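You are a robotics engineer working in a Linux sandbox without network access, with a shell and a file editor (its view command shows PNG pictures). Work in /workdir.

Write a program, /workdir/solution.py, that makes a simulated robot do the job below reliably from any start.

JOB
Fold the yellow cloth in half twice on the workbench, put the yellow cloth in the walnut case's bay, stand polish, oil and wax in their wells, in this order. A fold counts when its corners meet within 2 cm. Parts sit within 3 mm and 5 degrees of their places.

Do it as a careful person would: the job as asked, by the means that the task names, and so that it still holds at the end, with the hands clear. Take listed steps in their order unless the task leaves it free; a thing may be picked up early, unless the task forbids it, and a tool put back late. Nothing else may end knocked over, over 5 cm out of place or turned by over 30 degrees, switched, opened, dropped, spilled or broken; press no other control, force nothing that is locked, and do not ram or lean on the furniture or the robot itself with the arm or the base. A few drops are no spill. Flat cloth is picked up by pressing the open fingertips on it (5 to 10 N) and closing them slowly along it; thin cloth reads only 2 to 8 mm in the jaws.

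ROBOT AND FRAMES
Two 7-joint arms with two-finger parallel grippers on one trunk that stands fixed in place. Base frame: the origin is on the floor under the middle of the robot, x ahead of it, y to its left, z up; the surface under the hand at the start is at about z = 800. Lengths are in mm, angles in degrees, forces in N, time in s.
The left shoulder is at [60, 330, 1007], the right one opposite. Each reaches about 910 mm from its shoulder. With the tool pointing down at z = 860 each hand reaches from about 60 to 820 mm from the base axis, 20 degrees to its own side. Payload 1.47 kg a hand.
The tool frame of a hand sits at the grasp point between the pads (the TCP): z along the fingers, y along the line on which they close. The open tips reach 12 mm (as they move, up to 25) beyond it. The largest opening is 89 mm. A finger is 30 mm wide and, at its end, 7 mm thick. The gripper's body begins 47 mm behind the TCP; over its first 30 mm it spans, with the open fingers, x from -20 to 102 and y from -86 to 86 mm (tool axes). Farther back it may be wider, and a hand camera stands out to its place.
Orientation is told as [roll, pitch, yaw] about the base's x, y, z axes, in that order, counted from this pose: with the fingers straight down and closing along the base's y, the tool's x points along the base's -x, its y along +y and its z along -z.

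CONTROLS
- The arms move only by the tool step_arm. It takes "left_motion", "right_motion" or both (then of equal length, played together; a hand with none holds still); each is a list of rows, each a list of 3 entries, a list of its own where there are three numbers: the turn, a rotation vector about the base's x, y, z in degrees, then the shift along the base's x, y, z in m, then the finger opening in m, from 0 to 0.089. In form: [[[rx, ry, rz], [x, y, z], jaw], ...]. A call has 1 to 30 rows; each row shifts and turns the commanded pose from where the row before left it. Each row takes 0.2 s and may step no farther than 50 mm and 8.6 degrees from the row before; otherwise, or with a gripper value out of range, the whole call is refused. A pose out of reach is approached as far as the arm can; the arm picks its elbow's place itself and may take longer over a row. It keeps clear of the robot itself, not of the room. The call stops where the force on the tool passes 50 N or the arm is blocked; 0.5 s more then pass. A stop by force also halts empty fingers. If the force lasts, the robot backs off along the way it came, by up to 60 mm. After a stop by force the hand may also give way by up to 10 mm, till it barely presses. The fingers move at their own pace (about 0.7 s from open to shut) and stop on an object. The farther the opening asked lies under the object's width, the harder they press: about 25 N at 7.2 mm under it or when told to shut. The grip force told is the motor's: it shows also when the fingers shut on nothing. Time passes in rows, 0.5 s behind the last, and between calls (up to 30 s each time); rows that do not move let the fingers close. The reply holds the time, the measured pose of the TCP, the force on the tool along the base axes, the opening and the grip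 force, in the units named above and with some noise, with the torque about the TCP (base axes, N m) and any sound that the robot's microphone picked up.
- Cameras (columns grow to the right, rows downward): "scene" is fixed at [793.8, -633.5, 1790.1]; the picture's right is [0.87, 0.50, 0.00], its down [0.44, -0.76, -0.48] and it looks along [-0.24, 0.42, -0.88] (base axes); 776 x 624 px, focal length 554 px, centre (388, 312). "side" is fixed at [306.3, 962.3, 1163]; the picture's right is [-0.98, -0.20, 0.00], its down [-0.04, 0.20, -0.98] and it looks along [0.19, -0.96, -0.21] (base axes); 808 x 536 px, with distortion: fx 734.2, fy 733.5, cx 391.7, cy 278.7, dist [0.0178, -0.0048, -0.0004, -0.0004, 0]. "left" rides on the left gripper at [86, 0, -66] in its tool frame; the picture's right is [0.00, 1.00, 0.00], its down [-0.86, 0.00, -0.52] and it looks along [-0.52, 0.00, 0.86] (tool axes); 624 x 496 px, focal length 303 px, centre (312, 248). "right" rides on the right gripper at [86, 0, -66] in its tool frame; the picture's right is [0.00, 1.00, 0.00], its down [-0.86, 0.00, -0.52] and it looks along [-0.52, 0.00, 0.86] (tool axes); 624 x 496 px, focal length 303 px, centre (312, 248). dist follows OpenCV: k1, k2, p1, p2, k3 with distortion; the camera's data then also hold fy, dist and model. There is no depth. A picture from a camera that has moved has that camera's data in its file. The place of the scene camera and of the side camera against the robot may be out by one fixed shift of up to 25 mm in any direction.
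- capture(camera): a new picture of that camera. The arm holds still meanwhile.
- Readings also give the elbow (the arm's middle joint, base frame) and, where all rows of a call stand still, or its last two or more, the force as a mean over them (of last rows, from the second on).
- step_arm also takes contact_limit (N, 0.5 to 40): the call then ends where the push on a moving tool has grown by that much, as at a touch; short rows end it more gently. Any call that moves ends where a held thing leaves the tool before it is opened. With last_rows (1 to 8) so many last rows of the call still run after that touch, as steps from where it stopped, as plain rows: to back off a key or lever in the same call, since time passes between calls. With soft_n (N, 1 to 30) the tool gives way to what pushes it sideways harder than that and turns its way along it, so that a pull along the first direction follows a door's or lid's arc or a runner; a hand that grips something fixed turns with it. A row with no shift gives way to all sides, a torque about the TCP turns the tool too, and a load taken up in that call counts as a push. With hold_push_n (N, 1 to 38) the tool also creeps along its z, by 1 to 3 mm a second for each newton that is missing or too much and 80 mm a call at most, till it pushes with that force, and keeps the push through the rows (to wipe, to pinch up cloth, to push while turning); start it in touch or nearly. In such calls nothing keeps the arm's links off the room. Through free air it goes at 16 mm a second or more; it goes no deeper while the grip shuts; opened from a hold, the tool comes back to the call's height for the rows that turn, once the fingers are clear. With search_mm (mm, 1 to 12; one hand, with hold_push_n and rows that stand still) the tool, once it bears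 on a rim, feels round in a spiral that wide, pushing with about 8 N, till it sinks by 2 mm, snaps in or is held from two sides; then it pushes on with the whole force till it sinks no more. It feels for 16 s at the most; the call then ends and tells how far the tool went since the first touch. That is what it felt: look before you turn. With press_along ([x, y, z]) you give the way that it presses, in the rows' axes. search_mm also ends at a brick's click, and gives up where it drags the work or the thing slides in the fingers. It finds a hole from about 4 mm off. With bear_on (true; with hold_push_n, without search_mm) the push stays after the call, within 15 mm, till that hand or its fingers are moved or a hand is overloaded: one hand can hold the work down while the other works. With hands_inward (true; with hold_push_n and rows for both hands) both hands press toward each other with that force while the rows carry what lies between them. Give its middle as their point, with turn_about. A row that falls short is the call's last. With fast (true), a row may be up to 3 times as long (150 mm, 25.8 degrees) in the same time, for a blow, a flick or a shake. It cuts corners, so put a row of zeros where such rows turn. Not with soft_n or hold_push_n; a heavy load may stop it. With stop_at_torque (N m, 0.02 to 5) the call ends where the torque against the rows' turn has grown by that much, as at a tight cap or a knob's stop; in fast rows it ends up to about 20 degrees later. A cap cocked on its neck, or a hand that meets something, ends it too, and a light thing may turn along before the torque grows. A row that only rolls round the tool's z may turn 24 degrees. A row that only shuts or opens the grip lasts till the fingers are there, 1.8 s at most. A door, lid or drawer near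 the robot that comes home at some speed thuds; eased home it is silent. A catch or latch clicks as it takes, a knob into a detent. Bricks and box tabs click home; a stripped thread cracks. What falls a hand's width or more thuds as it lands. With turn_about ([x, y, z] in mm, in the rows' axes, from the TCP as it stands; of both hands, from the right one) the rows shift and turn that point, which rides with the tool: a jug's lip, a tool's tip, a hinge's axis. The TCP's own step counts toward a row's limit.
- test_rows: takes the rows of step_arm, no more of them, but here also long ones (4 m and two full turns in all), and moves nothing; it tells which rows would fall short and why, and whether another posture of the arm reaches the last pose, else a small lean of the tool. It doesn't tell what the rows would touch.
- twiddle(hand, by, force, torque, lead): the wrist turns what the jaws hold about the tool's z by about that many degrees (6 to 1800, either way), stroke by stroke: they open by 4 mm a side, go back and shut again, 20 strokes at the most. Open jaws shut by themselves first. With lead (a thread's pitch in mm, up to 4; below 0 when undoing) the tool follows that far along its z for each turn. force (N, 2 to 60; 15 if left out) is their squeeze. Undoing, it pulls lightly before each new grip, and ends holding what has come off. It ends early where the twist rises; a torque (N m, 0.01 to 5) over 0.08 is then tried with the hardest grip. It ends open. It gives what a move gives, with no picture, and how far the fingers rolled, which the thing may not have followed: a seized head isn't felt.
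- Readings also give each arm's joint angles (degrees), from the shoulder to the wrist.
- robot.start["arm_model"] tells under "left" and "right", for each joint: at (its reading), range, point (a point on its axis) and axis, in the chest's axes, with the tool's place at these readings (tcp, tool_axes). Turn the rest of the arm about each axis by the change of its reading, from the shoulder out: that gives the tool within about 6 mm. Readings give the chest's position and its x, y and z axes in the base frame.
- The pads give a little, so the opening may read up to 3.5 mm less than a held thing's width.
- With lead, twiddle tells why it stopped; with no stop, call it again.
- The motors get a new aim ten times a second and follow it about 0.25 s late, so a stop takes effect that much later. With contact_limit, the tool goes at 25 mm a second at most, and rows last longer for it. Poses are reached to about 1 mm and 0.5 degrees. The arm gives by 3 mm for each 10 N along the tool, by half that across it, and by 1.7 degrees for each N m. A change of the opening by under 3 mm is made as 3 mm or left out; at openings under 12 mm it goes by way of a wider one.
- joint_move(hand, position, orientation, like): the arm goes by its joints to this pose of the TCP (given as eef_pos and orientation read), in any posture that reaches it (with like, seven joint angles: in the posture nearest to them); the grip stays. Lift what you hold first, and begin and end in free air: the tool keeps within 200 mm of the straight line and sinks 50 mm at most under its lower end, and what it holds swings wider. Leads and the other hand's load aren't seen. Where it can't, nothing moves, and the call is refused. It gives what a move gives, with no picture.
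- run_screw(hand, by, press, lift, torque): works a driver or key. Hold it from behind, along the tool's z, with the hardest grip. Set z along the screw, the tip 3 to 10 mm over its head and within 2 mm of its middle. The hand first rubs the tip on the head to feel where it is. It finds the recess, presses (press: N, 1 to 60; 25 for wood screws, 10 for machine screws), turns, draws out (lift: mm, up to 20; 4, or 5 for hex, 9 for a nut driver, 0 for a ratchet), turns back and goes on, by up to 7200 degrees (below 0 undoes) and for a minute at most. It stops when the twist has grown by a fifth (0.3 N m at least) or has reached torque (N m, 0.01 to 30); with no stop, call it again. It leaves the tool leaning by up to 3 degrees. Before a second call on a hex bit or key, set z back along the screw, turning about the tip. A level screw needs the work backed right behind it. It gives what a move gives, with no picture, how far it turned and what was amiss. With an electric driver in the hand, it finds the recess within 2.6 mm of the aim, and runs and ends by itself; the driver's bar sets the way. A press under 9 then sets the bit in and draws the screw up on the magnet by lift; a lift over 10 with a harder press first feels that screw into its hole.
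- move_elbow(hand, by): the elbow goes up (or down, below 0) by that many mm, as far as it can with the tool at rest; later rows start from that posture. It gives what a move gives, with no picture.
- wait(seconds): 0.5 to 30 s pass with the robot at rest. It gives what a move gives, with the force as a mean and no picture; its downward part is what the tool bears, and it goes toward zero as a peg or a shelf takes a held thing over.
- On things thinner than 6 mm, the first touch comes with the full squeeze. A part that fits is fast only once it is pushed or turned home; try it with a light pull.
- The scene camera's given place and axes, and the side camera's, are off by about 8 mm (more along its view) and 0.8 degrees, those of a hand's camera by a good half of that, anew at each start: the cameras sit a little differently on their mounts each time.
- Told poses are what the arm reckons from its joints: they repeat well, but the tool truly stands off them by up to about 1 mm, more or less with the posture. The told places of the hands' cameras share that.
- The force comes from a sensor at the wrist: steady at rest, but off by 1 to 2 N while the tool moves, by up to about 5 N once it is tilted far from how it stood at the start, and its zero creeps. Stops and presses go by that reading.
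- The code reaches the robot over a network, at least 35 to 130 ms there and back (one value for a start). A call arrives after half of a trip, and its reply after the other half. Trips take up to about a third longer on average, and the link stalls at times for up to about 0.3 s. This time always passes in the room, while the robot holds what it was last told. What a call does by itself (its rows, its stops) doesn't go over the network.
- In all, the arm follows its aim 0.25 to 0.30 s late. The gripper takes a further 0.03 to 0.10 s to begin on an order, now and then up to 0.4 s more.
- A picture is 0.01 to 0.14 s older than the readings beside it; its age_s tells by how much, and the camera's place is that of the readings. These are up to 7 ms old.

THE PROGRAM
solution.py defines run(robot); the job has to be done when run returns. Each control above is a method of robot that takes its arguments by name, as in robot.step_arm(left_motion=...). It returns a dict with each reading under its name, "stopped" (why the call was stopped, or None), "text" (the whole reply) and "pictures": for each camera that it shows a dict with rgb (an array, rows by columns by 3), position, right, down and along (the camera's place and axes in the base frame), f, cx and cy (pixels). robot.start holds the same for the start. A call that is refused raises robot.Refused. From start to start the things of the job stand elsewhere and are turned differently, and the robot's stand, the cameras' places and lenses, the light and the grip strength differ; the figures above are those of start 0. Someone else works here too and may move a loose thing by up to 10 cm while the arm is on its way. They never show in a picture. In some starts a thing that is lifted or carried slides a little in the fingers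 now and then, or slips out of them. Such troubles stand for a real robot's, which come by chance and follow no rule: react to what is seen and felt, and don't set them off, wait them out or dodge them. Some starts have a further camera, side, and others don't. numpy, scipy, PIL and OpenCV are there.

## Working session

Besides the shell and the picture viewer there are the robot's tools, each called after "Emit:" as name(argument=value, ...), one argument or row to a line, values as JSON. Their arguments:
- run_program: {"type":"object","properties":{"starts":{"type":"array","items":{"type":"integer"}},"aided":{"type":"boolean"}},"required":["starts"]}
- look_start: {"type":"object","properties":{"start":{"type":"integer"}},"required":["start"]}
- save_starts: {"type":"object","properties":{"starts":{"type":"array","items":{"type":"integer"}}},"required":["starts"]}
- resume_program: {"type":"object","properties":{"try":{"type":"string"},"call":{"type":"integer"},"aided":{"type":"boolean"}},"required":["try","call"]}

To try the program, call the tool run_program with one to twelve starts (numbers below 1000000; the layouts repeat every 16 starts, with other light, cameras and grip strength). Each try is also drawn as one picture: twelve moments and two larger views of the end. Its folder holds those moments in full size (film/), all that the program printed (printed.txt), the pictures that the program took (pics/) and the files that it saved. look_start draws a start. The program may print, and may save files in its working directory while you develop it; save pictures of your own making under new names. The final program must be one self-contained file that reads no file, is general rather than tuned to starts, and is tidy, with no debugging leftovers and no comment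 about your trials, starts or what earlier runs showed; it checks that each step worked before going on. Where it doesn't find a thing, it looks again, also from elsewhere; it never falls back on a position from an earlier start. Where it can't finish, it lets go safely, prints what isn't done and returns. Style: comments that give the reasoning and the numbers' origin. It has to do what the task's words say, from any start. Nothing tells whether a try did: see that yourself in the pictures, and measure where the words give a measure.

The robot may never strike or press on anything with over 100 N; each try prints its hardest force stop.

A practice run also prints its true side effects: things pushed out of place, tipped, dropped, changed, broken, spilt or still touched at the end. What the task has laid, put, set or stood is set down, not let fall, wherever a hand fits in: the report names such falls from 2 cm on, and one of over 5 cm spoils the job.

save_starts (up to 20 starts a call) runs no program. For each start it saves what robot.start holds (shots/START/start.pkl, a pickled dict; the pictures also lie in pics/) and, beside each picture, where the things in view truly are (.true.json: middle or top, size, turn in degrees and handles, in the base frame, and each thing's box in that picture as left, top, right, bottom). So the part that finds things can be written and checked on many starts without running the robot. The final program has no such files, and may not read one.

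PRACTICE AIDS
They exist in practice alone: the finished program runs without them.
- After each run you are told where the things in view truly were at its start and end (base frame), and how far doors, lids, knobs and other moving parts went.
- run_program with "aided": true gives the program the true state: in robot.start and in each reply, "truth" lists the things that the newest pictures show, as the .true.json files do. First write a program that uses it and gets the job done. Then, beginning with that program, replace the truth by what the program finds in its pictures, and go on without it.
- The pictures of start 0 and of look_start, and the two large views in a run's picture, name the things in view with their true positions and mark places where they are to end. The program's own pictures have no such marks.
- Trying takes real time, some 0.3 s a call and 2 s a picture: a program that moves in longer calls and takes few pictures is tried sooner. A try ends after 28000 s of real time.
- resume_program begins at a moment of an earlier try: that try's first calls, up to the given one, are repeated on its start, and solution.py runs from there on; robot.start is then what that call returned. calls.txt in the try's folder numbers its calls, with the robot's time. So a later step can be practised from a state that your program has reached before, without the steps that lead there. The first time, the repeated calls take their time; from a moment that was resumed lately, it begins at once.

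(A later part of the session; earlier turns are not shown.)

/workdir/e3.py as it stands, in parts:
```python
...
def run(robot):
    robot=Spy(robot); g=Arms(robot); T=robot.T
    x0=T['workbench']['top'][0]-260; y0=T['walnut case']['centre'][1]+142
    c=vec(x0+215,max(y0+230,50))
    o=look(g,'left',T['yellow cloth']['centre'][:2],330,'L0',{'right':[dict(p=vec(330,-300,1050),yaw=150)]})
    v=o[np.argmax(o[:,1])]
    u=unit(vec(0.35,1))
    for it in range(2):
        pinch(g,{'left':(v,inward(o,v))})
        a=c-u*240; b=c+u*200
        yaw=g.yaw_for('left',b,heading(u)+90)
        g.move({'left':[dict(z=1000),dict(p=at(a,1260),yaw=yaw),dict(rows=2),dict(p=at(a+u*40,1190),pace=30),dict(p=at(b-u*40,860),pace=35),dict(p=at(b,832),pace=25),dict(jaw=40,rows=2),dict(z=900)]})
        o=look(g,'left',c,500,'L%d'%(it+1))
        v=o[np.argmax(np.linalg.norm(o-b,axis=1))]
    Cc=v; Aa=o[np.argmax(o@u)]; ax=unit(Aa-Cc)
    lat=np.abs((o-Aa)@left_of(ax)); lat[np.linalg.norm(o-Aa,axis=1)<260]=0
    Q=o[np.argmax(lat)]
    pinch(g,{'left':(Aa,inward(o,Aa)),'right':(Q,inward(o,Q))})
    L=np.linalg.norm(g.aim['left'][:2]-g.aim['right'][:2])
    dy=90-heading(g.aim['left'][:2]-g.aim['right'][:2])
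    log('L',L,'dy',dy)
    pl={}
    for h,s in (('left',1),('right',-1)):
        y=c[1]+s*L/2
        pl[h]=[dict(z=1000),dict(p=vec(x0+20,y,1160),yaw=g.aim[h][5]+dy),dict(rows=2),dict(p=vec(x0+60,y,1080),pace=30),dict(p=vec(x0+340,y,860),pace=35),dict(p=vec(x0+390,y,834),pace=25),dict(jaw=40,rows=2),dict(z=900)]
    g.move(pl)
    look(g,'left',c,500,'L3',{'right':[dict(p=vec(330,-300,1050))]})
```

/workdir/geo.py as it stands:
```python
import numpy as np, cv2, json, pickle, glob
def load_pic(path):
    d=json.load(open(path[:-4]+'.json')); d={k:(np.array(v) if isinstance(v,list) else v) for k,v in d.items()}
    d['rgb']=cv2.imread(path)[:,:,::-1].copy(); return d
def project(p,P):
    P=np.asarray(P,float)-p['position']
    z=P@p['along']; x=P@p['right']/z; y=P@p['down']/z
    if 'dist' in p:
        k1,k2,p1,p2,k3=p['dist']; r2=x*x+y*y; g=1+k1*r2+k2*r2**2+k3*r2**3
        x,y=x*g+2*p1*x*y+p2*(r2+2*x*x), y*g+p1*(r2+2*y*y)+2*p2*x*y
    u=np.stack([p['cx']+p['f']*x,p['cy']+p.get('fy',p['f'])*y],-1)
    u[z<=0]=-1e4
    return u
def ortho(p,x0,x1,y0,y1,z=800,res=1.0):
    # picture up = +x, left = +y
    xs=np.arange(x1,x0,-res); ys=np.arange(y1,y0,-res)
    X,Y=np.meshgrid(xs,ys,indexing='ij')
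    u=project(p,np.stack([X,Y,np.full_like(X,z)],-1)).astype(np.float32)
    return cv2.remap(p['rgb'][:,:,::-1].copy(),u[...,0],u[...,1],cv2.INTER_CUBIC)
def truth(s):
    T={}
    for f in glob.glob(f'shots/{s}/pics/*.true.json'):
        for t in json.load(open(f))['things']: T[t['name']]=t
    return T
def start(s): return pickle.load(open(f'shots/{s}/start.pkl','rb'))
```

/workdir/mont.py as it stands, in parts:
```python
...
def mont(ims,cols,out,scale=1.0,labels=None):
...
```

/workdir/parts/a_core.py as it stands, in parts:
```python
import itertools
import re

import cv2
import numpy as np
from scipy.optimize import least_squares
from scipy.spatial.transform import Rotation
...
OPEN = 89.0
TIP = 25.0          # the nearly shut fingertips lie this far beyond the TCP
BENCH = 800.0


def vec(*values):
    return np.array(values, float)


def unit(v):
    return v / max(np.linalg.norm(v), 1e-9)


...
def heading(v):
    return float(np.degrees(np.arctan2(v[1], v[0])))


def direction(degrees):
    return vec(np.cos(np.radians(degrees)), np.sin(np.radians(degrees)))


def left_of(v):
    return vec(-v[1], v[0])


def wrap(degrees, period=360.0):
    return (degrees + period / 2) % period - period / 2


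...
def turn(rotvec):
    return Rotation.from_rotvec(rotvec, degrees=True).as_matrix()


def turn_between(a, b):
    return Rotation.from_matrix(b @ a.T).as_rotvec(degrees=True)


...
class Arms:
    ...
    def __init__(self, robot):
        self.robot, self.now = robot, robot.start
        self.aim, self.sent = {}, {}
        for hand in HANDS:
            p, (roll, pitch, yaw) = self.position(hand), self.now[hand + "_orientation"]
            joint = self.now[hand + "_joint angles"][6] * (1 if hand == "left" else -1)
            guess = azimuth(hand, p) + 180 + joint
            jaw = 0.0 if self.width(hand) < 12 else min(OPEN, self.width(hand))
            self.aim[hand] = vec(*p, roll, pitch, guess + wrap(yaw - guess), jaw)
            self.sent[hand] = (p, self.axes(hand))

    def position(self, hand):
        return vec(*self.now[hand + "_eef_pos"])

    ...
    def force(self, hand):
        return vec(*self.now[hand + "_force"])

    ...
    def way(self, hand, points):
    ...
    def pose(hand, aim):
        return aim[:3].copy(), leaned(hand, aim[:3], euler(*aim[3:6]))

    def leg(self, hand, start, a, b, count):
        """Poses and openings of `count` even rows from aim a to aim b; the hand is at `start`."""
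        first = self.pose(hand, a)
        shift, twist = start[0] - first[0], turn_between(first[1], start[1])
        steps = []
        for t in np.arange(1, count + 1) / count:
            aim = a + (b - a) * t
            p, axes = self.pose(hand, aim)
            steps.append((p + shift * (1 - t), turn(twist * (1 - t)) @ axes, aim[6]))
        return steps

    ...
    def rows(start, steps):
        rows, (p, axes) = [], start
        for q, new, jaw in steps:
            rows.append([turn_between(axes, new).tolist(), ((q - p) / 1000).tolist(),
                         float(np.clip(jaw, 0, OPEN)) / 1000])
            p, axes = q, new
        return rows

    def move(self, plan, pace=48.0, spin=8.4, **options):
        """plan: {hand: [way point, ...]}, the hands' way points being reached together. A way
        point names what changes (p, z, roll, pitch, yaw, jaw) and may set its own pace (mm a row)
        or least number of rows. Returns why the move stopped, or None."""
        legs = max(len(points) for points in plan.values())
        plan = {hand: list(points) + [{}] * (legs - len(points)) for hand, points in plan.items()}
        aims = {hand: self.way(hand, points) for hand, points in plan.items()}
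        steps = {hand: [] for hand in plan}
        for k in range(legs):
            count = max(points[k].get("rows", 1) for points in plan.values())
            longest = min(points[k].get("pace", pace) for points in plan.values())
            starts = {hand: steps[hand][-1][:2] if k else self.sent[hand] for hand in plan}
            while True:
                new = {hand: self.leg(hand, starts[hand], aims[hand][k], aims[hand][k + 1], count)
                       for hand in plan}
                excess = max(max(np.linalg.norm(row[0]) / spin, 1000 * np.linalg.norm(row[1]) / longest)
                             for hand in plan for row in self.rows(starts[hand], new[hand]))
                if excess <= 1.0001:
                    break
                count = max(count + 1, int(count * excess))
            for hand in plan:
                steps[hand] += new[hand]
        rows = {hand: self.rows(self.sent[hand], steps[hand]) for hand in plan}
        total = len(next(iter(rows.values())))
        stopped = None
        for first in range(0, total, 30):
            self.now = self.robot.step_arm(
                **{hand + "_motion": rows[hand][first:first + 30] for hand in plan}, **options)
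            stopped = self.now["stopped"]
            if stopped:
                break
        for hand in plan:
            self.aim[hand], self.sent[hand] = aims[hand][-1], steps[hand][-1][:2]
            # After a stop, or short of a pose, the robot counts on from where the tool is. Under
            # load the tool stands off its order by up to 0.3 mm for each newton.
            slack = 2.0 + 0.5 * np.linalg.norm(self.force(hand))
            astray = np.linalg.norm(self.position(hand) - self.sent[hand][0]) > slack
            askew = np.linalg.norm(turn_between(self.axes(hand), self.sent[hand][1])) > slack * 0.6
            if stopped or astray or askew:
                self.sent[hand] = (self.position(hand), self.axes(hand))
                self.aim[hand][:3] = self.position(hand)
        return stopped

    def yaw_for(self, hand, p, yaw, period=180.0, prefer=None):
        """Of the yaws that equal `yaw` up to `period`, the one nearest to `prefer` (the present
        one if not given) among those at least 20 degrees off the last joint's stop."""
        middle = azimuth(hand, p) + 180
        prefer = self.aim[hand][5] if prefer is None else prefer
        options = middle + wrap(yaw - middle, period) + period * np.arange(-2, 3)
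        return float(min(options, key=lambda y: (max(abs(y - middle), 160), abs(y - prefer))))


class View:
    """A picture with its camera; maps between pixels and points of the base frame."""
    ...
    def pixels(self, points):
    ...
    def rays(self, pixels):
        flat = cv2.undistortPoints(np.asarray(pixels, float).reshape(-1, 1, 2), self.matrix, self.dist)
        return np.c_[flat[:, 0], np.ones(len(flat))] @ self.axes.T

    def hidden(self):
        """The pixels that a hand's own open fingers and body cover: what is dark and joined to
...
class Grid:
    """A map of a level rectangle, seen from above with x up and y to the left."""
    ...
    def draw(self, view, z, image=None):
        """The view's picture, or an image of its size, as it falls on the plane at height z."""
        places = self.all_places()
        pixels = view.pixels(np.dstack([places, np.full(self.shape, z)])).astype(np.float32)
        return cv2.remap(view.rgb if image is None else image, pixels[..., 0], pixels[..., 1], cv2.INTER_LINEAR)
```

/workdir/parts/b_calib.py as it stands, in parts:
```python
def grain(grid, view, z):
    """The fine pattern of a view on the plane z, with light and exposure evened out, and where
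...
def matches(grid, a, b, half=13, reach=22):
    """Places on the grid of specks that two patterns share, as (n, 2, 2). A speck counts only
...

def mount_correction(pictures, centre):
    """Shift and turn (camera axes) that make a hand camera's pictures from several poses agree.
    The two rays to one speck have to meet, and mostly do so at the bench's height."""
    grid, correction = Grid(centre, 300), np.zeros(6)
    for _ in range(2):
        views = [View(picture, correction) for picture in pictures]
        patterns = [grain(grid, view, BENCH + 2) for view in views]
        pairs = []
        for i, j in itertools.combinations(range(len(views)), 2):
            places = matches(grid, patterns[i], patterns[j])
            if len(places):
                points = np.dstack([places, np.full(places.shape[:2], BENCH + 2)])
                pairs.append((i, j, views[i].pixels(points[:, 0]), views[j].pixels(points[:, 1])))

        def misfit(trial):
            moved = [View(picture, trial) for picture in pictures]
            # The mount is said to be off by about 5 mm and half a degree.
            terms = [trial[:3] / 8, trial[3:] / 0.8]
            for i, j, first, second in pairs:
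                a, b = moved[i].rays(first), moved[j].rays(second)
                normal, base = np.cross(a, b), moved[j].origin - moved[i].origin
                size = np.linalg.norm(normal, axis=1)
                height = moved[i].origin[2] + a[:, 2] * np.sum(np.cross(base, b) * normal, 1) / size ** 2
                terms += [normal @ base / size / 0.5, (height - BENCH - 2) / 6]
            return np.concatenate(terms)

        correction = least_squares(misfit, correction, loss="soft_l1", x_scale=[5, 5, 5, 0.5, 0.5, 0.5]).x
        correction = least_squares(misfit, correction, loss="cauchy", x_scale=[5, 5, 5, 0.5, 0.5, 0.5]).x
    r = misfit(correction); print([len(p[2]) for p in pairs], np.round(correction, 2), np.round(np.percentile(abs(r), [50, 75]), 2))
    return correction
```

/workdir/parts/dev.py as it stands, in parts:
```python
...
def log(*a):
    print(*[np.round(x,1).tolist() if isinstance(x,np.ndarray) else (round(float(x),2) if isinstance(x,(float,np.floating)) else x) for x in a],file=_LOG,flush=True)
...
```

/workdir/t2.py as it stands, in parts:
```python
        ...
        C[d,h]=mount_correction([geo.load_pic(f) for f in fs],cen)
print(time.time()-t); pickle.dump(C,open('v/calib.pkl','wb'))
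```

```bash
cd /workdir; cat > t3.py <<'EOF'
import geo,glob,pickle,time,sys
exec(open('parts/a_core.py').read()+open('parts/b_calib.py').read())
np.set_printoptions(suppress=True,linewidth=200)
def V(p,t):
    v=View(p,t[:6]); v.matrix[0,0]*=1+t[6]/100; v.matrix[1,1]*=1+t[6]/100; v.dist=np.array([t[7]/100,0,0,0,0]); v.matrix[:2,2]+=t[8:10]; return v
for d in sorted(glob.glob('runs/015_*')):
    T=pickle.load(open(d+'/T.pkl','rb')); c=T['walnut case']['centre']
    for h,cen,n in (('left',(500,150),4),('right',(c[0],c[1]-80),5)):
        P=[geo.load_pic(f) for f in sorted(glob.glob(d+'/pics/*%s.png'%h))[-n:]]
        grid=Grid(cen,300); views=[View(p) for p in P]; pat=[grain(grid,v,802) for v in views]; pairs=[]
        for i,j in itertools.combinations(range(n),2):
            pl=matches(grid,pat[i],pat[j]); pts=np.dstack([pl,np.full(pl.shape[:2],802)]); pairs.append((i,j,views[i].pixels(pts[:,0]),views[j].pixels(pts[:,1])))
        def res(t):
            m=[V(p,t) for p in P]; e=[];H=[]
            for i,j,f,s in pairs:
                a,b=m[i].rays(f),m[j].rays(s); nn,base=np.cross(a,b),m[j].origin-m[i].origin; sz=np.linalg.norm(nn,axis=1)
                e.append(nn@base/sz); H.append(m[i].origin[2]+a[:,2]*np.sum(np.cross(base,b)*nn,1)/sz**2)
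            return np.concatenate(e),np.concatenate(H)
        for free in (0,1):
            sig=np.array([8,8,8,.8,.8,.8]+([3,3,5,5] if free else [1e-3]*4))
            t=np.zeros(10)
            for loss in ('soft_l1','cauchy'): t=least_squares(lambda t:np.r_[res(t)[0]/0.4,t/sig],t,loss=loss,x_scale=sig).x
            e,H=res(t); ok=abs(e)<0.7
            print(d[9:],h[0],np.round(t,2),'epi',np.round(np.percentile(abs(e),[50,75]),2),'H',np.round(np.percentile(H[ok],[10,25,50,75])-800,1))
EOF
python3 t3.py
```

```text
start16 l [ 2.13 -0.11 -2.9   0.41 -0.5   1.52 -0.    0.    0.    0.  ] epi [0.4  0.91] H [ 1.3  4.5  5.8 27.4]
start16 l [ 3.63  0.73 -0.92  0.2  -0.08  0.6  -1.81 -0.65  1.96  0.56] epi [0.29 0.61] H [-3.7  4.5  6.5  8.7]
start16 r [-3.28  0.47  4.38 -0.31 -0.07  0.05 -0.    0.   -0.   -0.  ] epi [0.33 0.61] H [-3.9  3.3 25.8 30.4]
start16 r [-4.75  0.14  9.57  0.04 -0.17  0.18 -1.07  0.41 -2.01 -1.53] epi [0.27 0.5 ] H [-0.3  4.4 22.9 29.2]
start21 l [-3.63  1.15 -1.33  0.08 -0.51 -0.2   0.   -0.   -0.   -0.  ] epi [0.2  0.42] H [-1.4  1.   2.8 10.5]
start21 l [-3.88  1.16 -0.83  0.07 -0.55 -0.27  0.05 -0.26 -0.53  0.13] epi [0.17 0.38] H [-2.1 -0.5  2.5  8.8]
start21 r [-2.25  1.51 -5.58 -0.12  0.12  0.26  0.    0.   -0.    0.  ] epi [0.25 0.47] H [ 2.8 14.4 29.5 31.6]
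start21 r [-3.16  2.05 -6.54 -0.15  0.08  0.29  0.63  0.02 -1.21  1.01] epi [0.23 0.44] H [ 3.7 16.5 29.2 31.5]
start28 l [ -2.31  -0.64 -10.83  -0.25  -0.25   0.67   0.    -0.    -0.    -0.  ] epi [0.33 0.62] H [ 0.2  2.3  5.4 41.3]
start28 l [ -3.34  -1.57 -11.29  -0.06  -0.24   0.05   0.33   0.28  -1.54  -1.5 ] epi [0.16 0.4 ] H [-0.5  2.5  4.6 16.6]
start28 r [ 3.37  0.54 -5.24 -0.39 -0.61  0.25  0.    0.   -0.   -0.  ] epi [0.21 0.42] H [ 1.5  7.6 28.7 31.3]
start28 r [ 2.99  0.88 -5.78 -0.31 -0.63  0.28  0.26  0.17 -0.49  0.  ] epi [0.21 0.42] H [ 1.2  6.4 28.9 31.4]
start35 l [-10.16   0.45  -7.51   0.24   0.19  -0.51   0.     0.    -0.    -0.  ] epi [0.34 0.71] H [-3.6 -1.2  1.2  4.7]
start35 l [-10.1   -0.12  -7.5    0.15   0.1   -0.97   2.28   0.48  -1.32   1.69] epi [0.31 0.57] H [-4.6 -1.6  0.4  3.4]
start35 r [-2.51 -0.98  7.57 -0.16 -0.01  0.66 -0.    0.   -0.   -0.  ] epi [0.29 0.57] H [-14.6   5.3  28.5  31.1]
start35 r [-3.12 -0.92 10.8   0.22 -0.12  0.79 -0.71  0.56 -1.15 -1.56] epi [0.23 0.48] H [ 2.9 16.9 29.5 33.6]
start4 l [ 0.2  -0.86  0.73 -0.54  0.43  1.54  0.   -0.   -0.   -0.  ] epi [0.34 0.56] H [0.2 3.2 4.7 8.6]
start4 l [-0.07 -0.74 -2.2  -0.16  0.36  0.73 -0.79 -0.42 -1.81 -3.19] epi [0.19 0.35] H [ 0.3  3.1  5.3 11.3]
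start4 r [  1.62   5.18 -21.79   0.19  -0.35  -0.44  -0.    -0.     0.    -0.  ] epi [0.44 0.88] H [12.4 30.4 36.  70.5]
start4 r [  3.55   3.25 -15.41   0.11  -0.4   -0.53  -2.2   -0.39   1.33  -1.59] epi [0.4  0.79] H [ 9.1 23.5 34.  49. ]
start9 l [ 3.4  -0.22 -5.05  0.   -0.23  0.05  0.   -0.   -0.   -0.  ] epi [0.27 0.66] H [-1.   0.3  3.4 21.6]
start9 l [ 2.91 -0.37 -4.3  -0.1  -0.23 -0.12  0.13 -0.43 -0.59  0.63] epi [0.26 0.59] H [-0.6  0.1  4.  23.5]
start9 r [ 2.67  1.77 -0.49  0.08 -0.1  -0.14 -0.    0.    0.    0.  ] epi [0.23 0.44] H [ 3.7 17.1 29.6 31.6]
start9 r [ 2.28  3.01 -0.4   0.16 -0.1   0.04 -0.01  0.46 -0.14  0.94] epi [0.24 0.42] H [ 2.6 18.1 29.8 32.6]
```

```bash
cd /workdir; python3 - <<'EOF'
s=open('parts/b_calib.py').read()
a=s.index('def mount_correction')
s=s[:a]+'''def mount_correction(pictures, centre):
    """Shift and turn (camera axes) that make a hand camera's pictures from several poses agree:
    the two rays to one speck have to meet, and those on the bench have to meet at its height."""
    grid, level = Grid(centre, 300), BENCH + 2
    views = [View(picture) for picture in pictures]
    patterns = [grain(grid, view, level) for view in views]
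    pairs = []
    for i, j in itertools.combinations(range(len(views)), 2):
        places = matches(grid, patterns[i], patterns[j])
        if len(places):
            points = np.dstack([places, np.full(places.shape[:2], level)])
            pairs.append((i, j, views[i].pixels(points[:, 0]), views[j].pixels(points[:, 1])))
    if sum(len(pair[2]) for pair in pairs) < 40:
        return np.zeros(6)

    def meeting(correction):
        moved = [View(picture, correction) for picture in pictures]
        gaps, heights = [], []
        for i, j, first, second in pairs:
            a, b = moved[i].rays(first), moved[j].rays(second)
            normal, base = np.cross(a, b), moved[j].origin - moved[i].origin
            size = np.linalg.norm(normal, axis=1)
            gaps.append(normal @ base / size)
            heights.append(moved[i].origin[2] + a[:, 2] * np.sum(np.cross(base, b) * normal, 1) / size ** 2)
        return np.concatenate(gaps), np.concatenate(heights) - level

    def misfit(correction, on_bench):
        gaps, heights = meeting(correction)
        return np.r_[gaps / 0.5, heights[on_bench] / 4, 3 * correction / spread]

    # The mount is off by about 5 mm (more along the view) and half a degree.
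    spread = vec(5, 5, 10, 0.5, 0.5, 0.5)
    correction, on_bench = np.zeros(6), []
    for loss in ("soft_l1", "cauchy", "cauchy"):
        correction = least_squares(misfit, correction, loss=loss, x_scale=spread, args=(on_bench,)).x
        on_bench = np.abs(meeting(correction)[1]) < 9
    return correction
'''
open('parts/b_calib.py','w').write(s)

s=open('parts/a_core.py').read()
a=s.index('    def move(self'); b=s.index('    def yaw_for')
s=s[:a]+'''    def move(self, plan, pace=48.0, spin=8.4, **options):
        """plan: {hand: [way point, ...]}, the hands' way points being reached together. A way
        point names what changes (p, z, roll, pitch, yaw, jaw) and may set its own pace (mm a row)
        or least number of rows. Returns why the move stopped, or None. `left_over` then holds the
        way points that were not reached."""
        legs = max(len(points) for points in plan.values())
        plan = {hand: list(points) + [{}] * (legs - len(points)) for hand, points in plan.items()}
        aims = {hand: self.way(hand, points) for hand, points in plan.items()}
        steps, ends = {hand: [] for hand in plan}, []
        for k in range(legs):
            count = max(points[k].get("rows", 1) for points in plan.values())
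            longest = min(points[k].get("pace", pace) for points in plan.values())
            starts = {hand: steps[hand][-1][:2] if k else self.sent[hand] for hand in plan}
            while True:
                new = {hand: self.leg(hand, starts[hand], aims[hand][k], aims[hand][k + 1], count)
                       for hand in plan}
                excess = max(max(np.linalg.norm(row[0]) / spin, 1000 * np.linalg.norm(row[1]) / longest)
                             for hand in plan for row in self.rows(starts[hand], new[hand]))
                if excess <= 1.0001:
                    break
                count = max(count + 1, int(count * excess))
            for hand in plan:
                steps[hand] += new[hand]
            ends.append(count + (ends[-1] if ends else 0))
        rows = {hand: self.rows(self.sent[hand], steps[hand]) for hand in plan}
        stopped, done = None, ends[-1]
        for first in range(0, ends[-1], 30):
            self.now = self.robot.step_arm(
                **{hand + "_motion": rows[hand][first:first + 30] for hand in plan}, **options)
            stopped = self.now["stopped"]
            if stopped:
                row = re.search(r"row (\\d+)", stopped)
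                done = min(first + int(row.group(1)), ends[-1]) if row else first + 1
                break
        reached = int(np.searchsorted(ends, done))
        self.left_over = {hand: [dict(point, p=aim[:3], **{name: aim[i] for name, i in self.FIELDS.items()})
                                 for point, aim in zip(plan[hand][reached:], aims[hand][reached + 1:])]
                          for hand in plan}
        for hand in plan:
            *self.sent[hand], self.aim[hand] = steps[hand][done - 1]
            # After a stop, or short of a pose, the robot counts on from where the tool is. Under
            # load the tool stands off its order by up to 0.3 mm for each newton.
            slack = 2.0 + 0.5 * np.linalg.norm(self.force(hand))
            astray = np.linalg.norm(self.position(hand) - self.sent[hand][0]) > slack
            askew = np.linalg.norm(turn_between(self.axes(hand), self.sent[hand][1])) > slack * 0.6
            if "hold_push_n" in options and not stopped:
                self.aim[hand][2] = self.sent[hand][0][2] = self.position(hand)[2] - 0.6 * options["hold_push_n"]
            elif stopped or astray or askew:
                self.sent[hand] = (self.position(hand), self.axes(hand))
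                self.aim[hand][:3] = self.position(hand)
        return stopped

    def travel(self, plan):
        """A move through free air that goes on where a hand falls short or loses its load.
        Tells whether the hands arrived."""
        goals = {hand: self.pose(hand, self.way(hand, points)[-1]) for hand, points in plan.items()}
        for _ in range(4):
            stopped = self.move(plan)
            if stopped and "left the tool" not in stopped:
                return False
            if not stopped and all(np.linalg.norm(self.position(hand) - p) < 3.5
                                   and np.linalg.norm(turn_between(self.axes(hand), axes)) < 2.5
                                   for hand, (p, axes) in goals.items()):
                return True
            plan = self.left_over
        return False

'''+s[b:]
s=s.replace("turn(twist * (1 - t)) @ axes, aim[6]))","turn(twist * (1 - t)) @ axes, aim))")
s=s.replace('''        for q, new, jaw in steps:''','''        for q, new, aim in steps:''').replace("float(np.clip(jaw, 0, OPEN))","float(np.clip(aim[6], 0, OPEN))")
s=s.replace("self.aim, self.sent = {}, {}","self.aim, self.sent, self.left_over = {}, {}, {}")
open('parts/a_core.py','w').write(s)
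EOF
cat > parts/c_see.py <<'EOF'


def mask_of(condition, close=0, clean=0):
    mask = condition.astype(np.uint8)
    for size, operation in ((close, cv2.MORPH_CLOSE), (clean, cv2.MORPH_OPEN)):
        if size:
            mask = cv2.morphologyEx(mask, operation, cv2.getStructuringElement(cv2.MORPH_ELLIPSE, (size, size)))
    return mask


def outlines(grid, mask):
    """The outlines of a mask's patches in the base frame, largest first."""
    found = cv2.findContours(mask, cv2.RETR_EXTERNAL, cv2.CHAIN_APPROX_NONE)[0]
    return [grid.places(c[:, 0]) for c in sorted(found, key=cv2.contourArea, reverse=True)]


def area(outline):
    return cv2.contourArea(outline.astype(np.float32))


def rectangle(outline):
    """Middle, direction of the long side, length and width of the tightest rectangle."""
    middle, (length, width), angle = cv2.minAreaRect(outline.astype(np.float32))
    if length < width:
        length, width, angle = width, length, angle + 90
    return vec(*middle), direction(angle), length, width


def log_colours(view):
    return np.log(cv2.GaussianBlur(view.rgb.astype(np.float32), (0, 0), 0.8) + 4)


def woody(view):
    """Pixels of bare bench or cardboard: bright, and far redder than blue, unlike the floor."""
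    red, _, blue = np.moveaxis(log_colours(view), 2, 0)
    return (red - blue > 0.38) & (red > np.percentile(red, 75) - 0.75)


def front_edge(view):
    """The x of the bench's front edge in a view from above that looks back at the robot."""
    grid = Grid((330, view.origin[1]), (260, 110), 2.0)
    wood = grid.draw(view, BENCH, woody(view).astype(np.float32)).mean(1)
    return float(grid.top[0] - grid.step * np.argmax(np.cumsum(wood - 0.4)))


def cloth_outline(view, centre, z=BENCH + 3):
    """The outline of the yellow cloth near `centre`, and whether all of it is in view."""
    red, green, blue = np.moveaxis(log_colours(view), 2, 0)
    # By this index of yellow the cloth lies about 0.65 above wood and 0.5 above cardboard,
    # whatever the brightness; taking off the bench's value removes the camera's colour cast.
    yellow = 3 * green - 2 * red - blue
    wood = woody(view)
    yellow -= np.percentile(yellow[wood], 30) if wood.any() else 0
    grid = Grid(centre, 420)
    drawn = grid.draw(view, z, np.where(green > np.log(35), yellow, 0).astype(np.float32))
    found = outlines(grid, mask_of(drawn > 0.39, close=7, clean=3))
    if not found or area(found[0]) < 5000:
        return None, False
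    clear = cv2.erode((~view.hidden()).astype(np.uint8), np.ones((7, 7)), borderValue=0)
    cells = grid.cells(found[0]).round().astype(int)
    seen = grid.draw(view, z, clear)[cells[:, 1], cells[:, 0]]
    return found[0], bool(seen.all() and 0 < cells.min() and cells.max() < grid.shape[0] - 1)


def case_outline(view):
    """Middle and long direction of the walnut case: the dark brown patch of the right size."""
    red, _, blue = np.moveaxis(log_colours(view), 2, 0)
    wood = woody(view)
    if not wood.any():
        return None
    grid = Grid(view.origin, 600, 2.0)
    dark = (red < np.median(red[wood]) - 0.5) & (red - blue > 0.15) & ~view.hidden()
    # The cleaning cuts off bottles and tools that touch the case in the picture.
    mask = mask_of(grid.draw(view, CASE_TOP - 6, dark.astype(np.float32)) > 0.5, close=5, clean=25)
    for outline in outlines(grid, mask)[:4]:
        middle, along, length, width = rectangle(outline)
        if abs(length - CASE[0]) < 40 and abs(width - CASE[1]) < 35 and area(outline) > 0.7 * CASE[0] * CASE[1]:
            return middle, along
    return None


def evenly(outline):
    """The outline anticlockwise, smoothed, with a point at each millimetre."""
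    if cv2.contourArea(outline.astype(np.float32), oriented=True) < 0:
        outline = outline[::-1]
    smooth = gaussian_filter1d(outline, 1.5, axis=0, mode="wrap")
    closed = np.vstack([smooth, smooth[:1]])
    run = np.r_[0, np.cumsum(np.linalg.norm(np.diff(closed, axis=0), axis=1))]
    return np.stack([np.interp(np.arange(int(run[-1])), run, closed[:, k]) for k in (0, 1)], 1)


def line_through(points):
    """A point and the direction (from first to last) of the best line, and its worst miss."""
    dx, dy, x, y = cv2.fitLine(points.astype(np.float32), cv2.DIST_L1, 0, 0.01, 0.01).ravel()
    along = vec(dx, dy) * (1 if (points[-1] - points[0]) @ vec(dx, dy) > 0 else -1)
    return vec(x, y), along, float(np.abs((points - vec(x, y)) @ left_of(along)).max())


def crossing(a, b):
    turned = a[1] @ left_of(b[1])
    return a[0] + a[1] * ((b[0] - a[0]) @ left_of(b[1])) / (turned if abs(turned) > 1e-3 else 1e-3)


Tip = namedtuple("Tip", "index place inward angle square")


def tips(rim):
    """Where an even outline juts out. `square` (0 to 1) tells how much a tip looks like one of
    the cloth's own corners: a sharp right angle between two straight hems."""
    count = len(rim)
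    before, after = np.roll(rim, 24, 0) - rim, np.roll(rim, -24, 0) - rim
    opening = np.degrees(np.arctan2(after[:, 0] * before[:, 1] - after[:, 1] * before[:, 0],
                                    np.sum(after * before, 1))) % 360
    found = []
    for i in np.flatnonzero((opening == minimum_filter1d(opening, 45, mode="wrap")) & (opening < 145)):
        arms = [line_through(rim[(i + sign * np.arange(6, 42)) % count]) for sign in (1, -1)]
        angle = np.degrees(np.arccos(np.clip(arms[0][1] @ arms[1][1], -1, 1)))
        blunt = np.linalg.norm(crossing(*arms) - rim[i])
        square = np.exp(-((angle - 90) / 16) ** 2 - (max(arms[0][2], arms[1][2]) / 4.5) ** 2
                        - (max(blunt - 2.5, 0) / 5) ** 2)
        found.append(Tip(i, rim[i], unit(unit(before[i]) + unit(after[i])), angle, square))
    return found


def bulge(rim, a, b):
    """How far the outline strays from the chord on its way from tip a to tip b."""
    stretch_of_rim = rim[(a.index + np.arange((b.index - a.index) % len(rim) + 1)) % len(rim)]
    return float(np.abs((stretch_of_rim - a.place) @ left_of(unit(b.place - a.place))).max())


Side = namedtuple("Side", "start end outward wobble blunt")


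def four_sides(rim):
    """The sides of a roughly rectangular outline, anticlockwise. `wobble` is the outline's worst
    miss of a side's middle part; `blunt` is how far it stays off the corners at both ends."""
    middle, along, length, width = rectangle(rim)
    lines = []
    for k in range(4):
        outward = direction(heading(along) + 90 * k)
        depth, span = ((length, width), (width, length))[k % 2]
        ahead, aside = (rim - middle) @ outward, (rim - middle) @ left_of(outward)
        chosen = np.flatnonzero((ahead > depth / 4) & (np.abs(aside) < 0.36 * span))
        if len(chosen) < 10:
            return None
        lines.append(line_through(rim[chosen[np.argsort(aside[chosen])]]))
    corners = [crossing(lines[k - 1], lines[k]) for k in range(4)]
    blunt = [np.linalg.norm(rim - corner, axis=1).min() for corner in corners]
    return [Side(corners[k], corners[(k + 1) % 4], -left_of(lines[k][1]), lines[k][2],
                 (blunt[k], blunt[(k + 1) % 4])) for k in range(4)]
EOF
python3 - <<'EOF'
s=open('/workdir/parts/a_core.py').read()
s=s.replace("import re\n","import re\nfrom collections import namedtuple\n").replace("from scipy.optimize","from scipy.ndimage import gaussian_filter1d, minimum_filter1d\nfrom scipy.optimize")
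s=s.replace("BENCH = 800.0\n","BENCH = 800.0\nCASE = (284.0, 200.0)\nCASE_TOP = 832.0\nCLOTH = 289.0\n")
open('/workdir/parts/a_core.py','w').write(s)
EOF
cat > t4.py <<'EOF'
import geo,glob,pickle,time,sys,mont
exec(open('parts/a_core.py').read()+open('parts/b_calib.py').read()+open('parts/c_see.py').read())
np.set_printoptions(suppress=True,linewidth=200,precision=1)
C={}
for d in sorted(glob.glob('runs/015_*')):
    T=pickle.load(open(d+'/T.pkl','rb')); c=T['walnut case']['centre']
    for h,cen,n in (('left',(500,150),4),('right',(c[0],c[1]-80),5)):
        P=[geo.load_pic(f) for f in sorted(glob.glob(d+'/pics/*%s.png'%h))[-n:]]
        k=C[d,h]=mount_correction(P,cen)
        if h=='left':
            v=View(P[-1],k); o,full=cloth_outline(v,(500,150)); print(d,k,'x0',front_edge(v),T['workbench']['top'][0]-260,'cloth',o.mean(0),area(o),full)
        else:
            r=case_outline(View(P[0],k)); print('    ',k,r[0]-c[:2],round(wrap(heading(r[1])-T['walnut case']['yaw'],180),1))
pickle.dump(C,open('v/calib.pkl','wb'))
ims=[]
import json,os
for f in sorted(glob.glob('runs/004_*/pics/*left.png')):
    if os.path.basename(f).startswith('000'): continue
    v=View(geo.load_pic(f)); o,full=cloth_outline(v,v.origin)
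    if o is None: print('none',f); continue
    G=Grid(rectangle(o)[0],230); im=G.draw(v,803)[:,:,::-1].copy(); rim=evenly(o)
    cv2.polylines(im,[G.cells(rim).astype(np.int32)],True,(0,0,255) if not full else (0,255,0),1)
    for t in tips(rim):
        q=G.cells(t.place).astype(int); cv2.circle(im,tuple(q),3,(255,0,0),-1); cv2.putText(im,'%d/%.1f'%(t.angle,t.square),tuple(q+[-25,-8]),0,0.6,(255,0,0),2)
    ims.append(im)
mont.mont(ims,8,'v/a.png',0.52)
EOF
python3 t4.py
```

```text
runs/015_start16 [ 2.2 -0.  -1.4  0.5 -0.1  0.1] x0 202.0 200.0 cloth [337.4 522.3] 16629.5 False
     [-4.   0.5  5.2 -0.3  0.1  0.1] [ 4.2 -5.3] 0.1
runs/015_start21 [-3.6  1.3 -1.4  0.1 -0.5 -0.2] x0 252.0 250.0 cloth [390.3 492.8] 20390.5 False
     [-2.5  1.6 -5.  -0.1  0.2  0.3] [-0.2 -7.5] 1.0
runs/015_start28 [ -2.4  -0.9 -10.   -0.3  -0.1  -0. ] x0 198.0 200.0 cloth [338.5 498.9] 21726.5 False
     [ 3.6  0.5 -5.1 -0.4 -0.6  0.2] [ 4.8 -6.5] -1.4
runs/015_start35 [-10.    0.2  -8.1   0.2   0.1  -0.3] x0 198.0 200.0 cloth [614.8 304.7] 18594.0 True
     [-2.6 -1.2  7.7 -0.2  0.   0.7] [ 2.8 -8.1] 0.0
runs/015_start4 [ 0.5 -0.1 -0.1 -0.5  0.5  1. ] x0 246.0 250.0 cloth [613.8 486.4] 14740.0 FalseTraceback (most recent call last):
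  File "/workdir/t4.py", line 13, in <module>
    r=case_outline(View(P[0],k)); print('    ',k,r[0]-c[:2],round(wrap(heading(r[1])-T['walnut case']['yaw'],180),1))
                                                 ~^^^
TypeError: 'NoneType' object is not subscriptable
```

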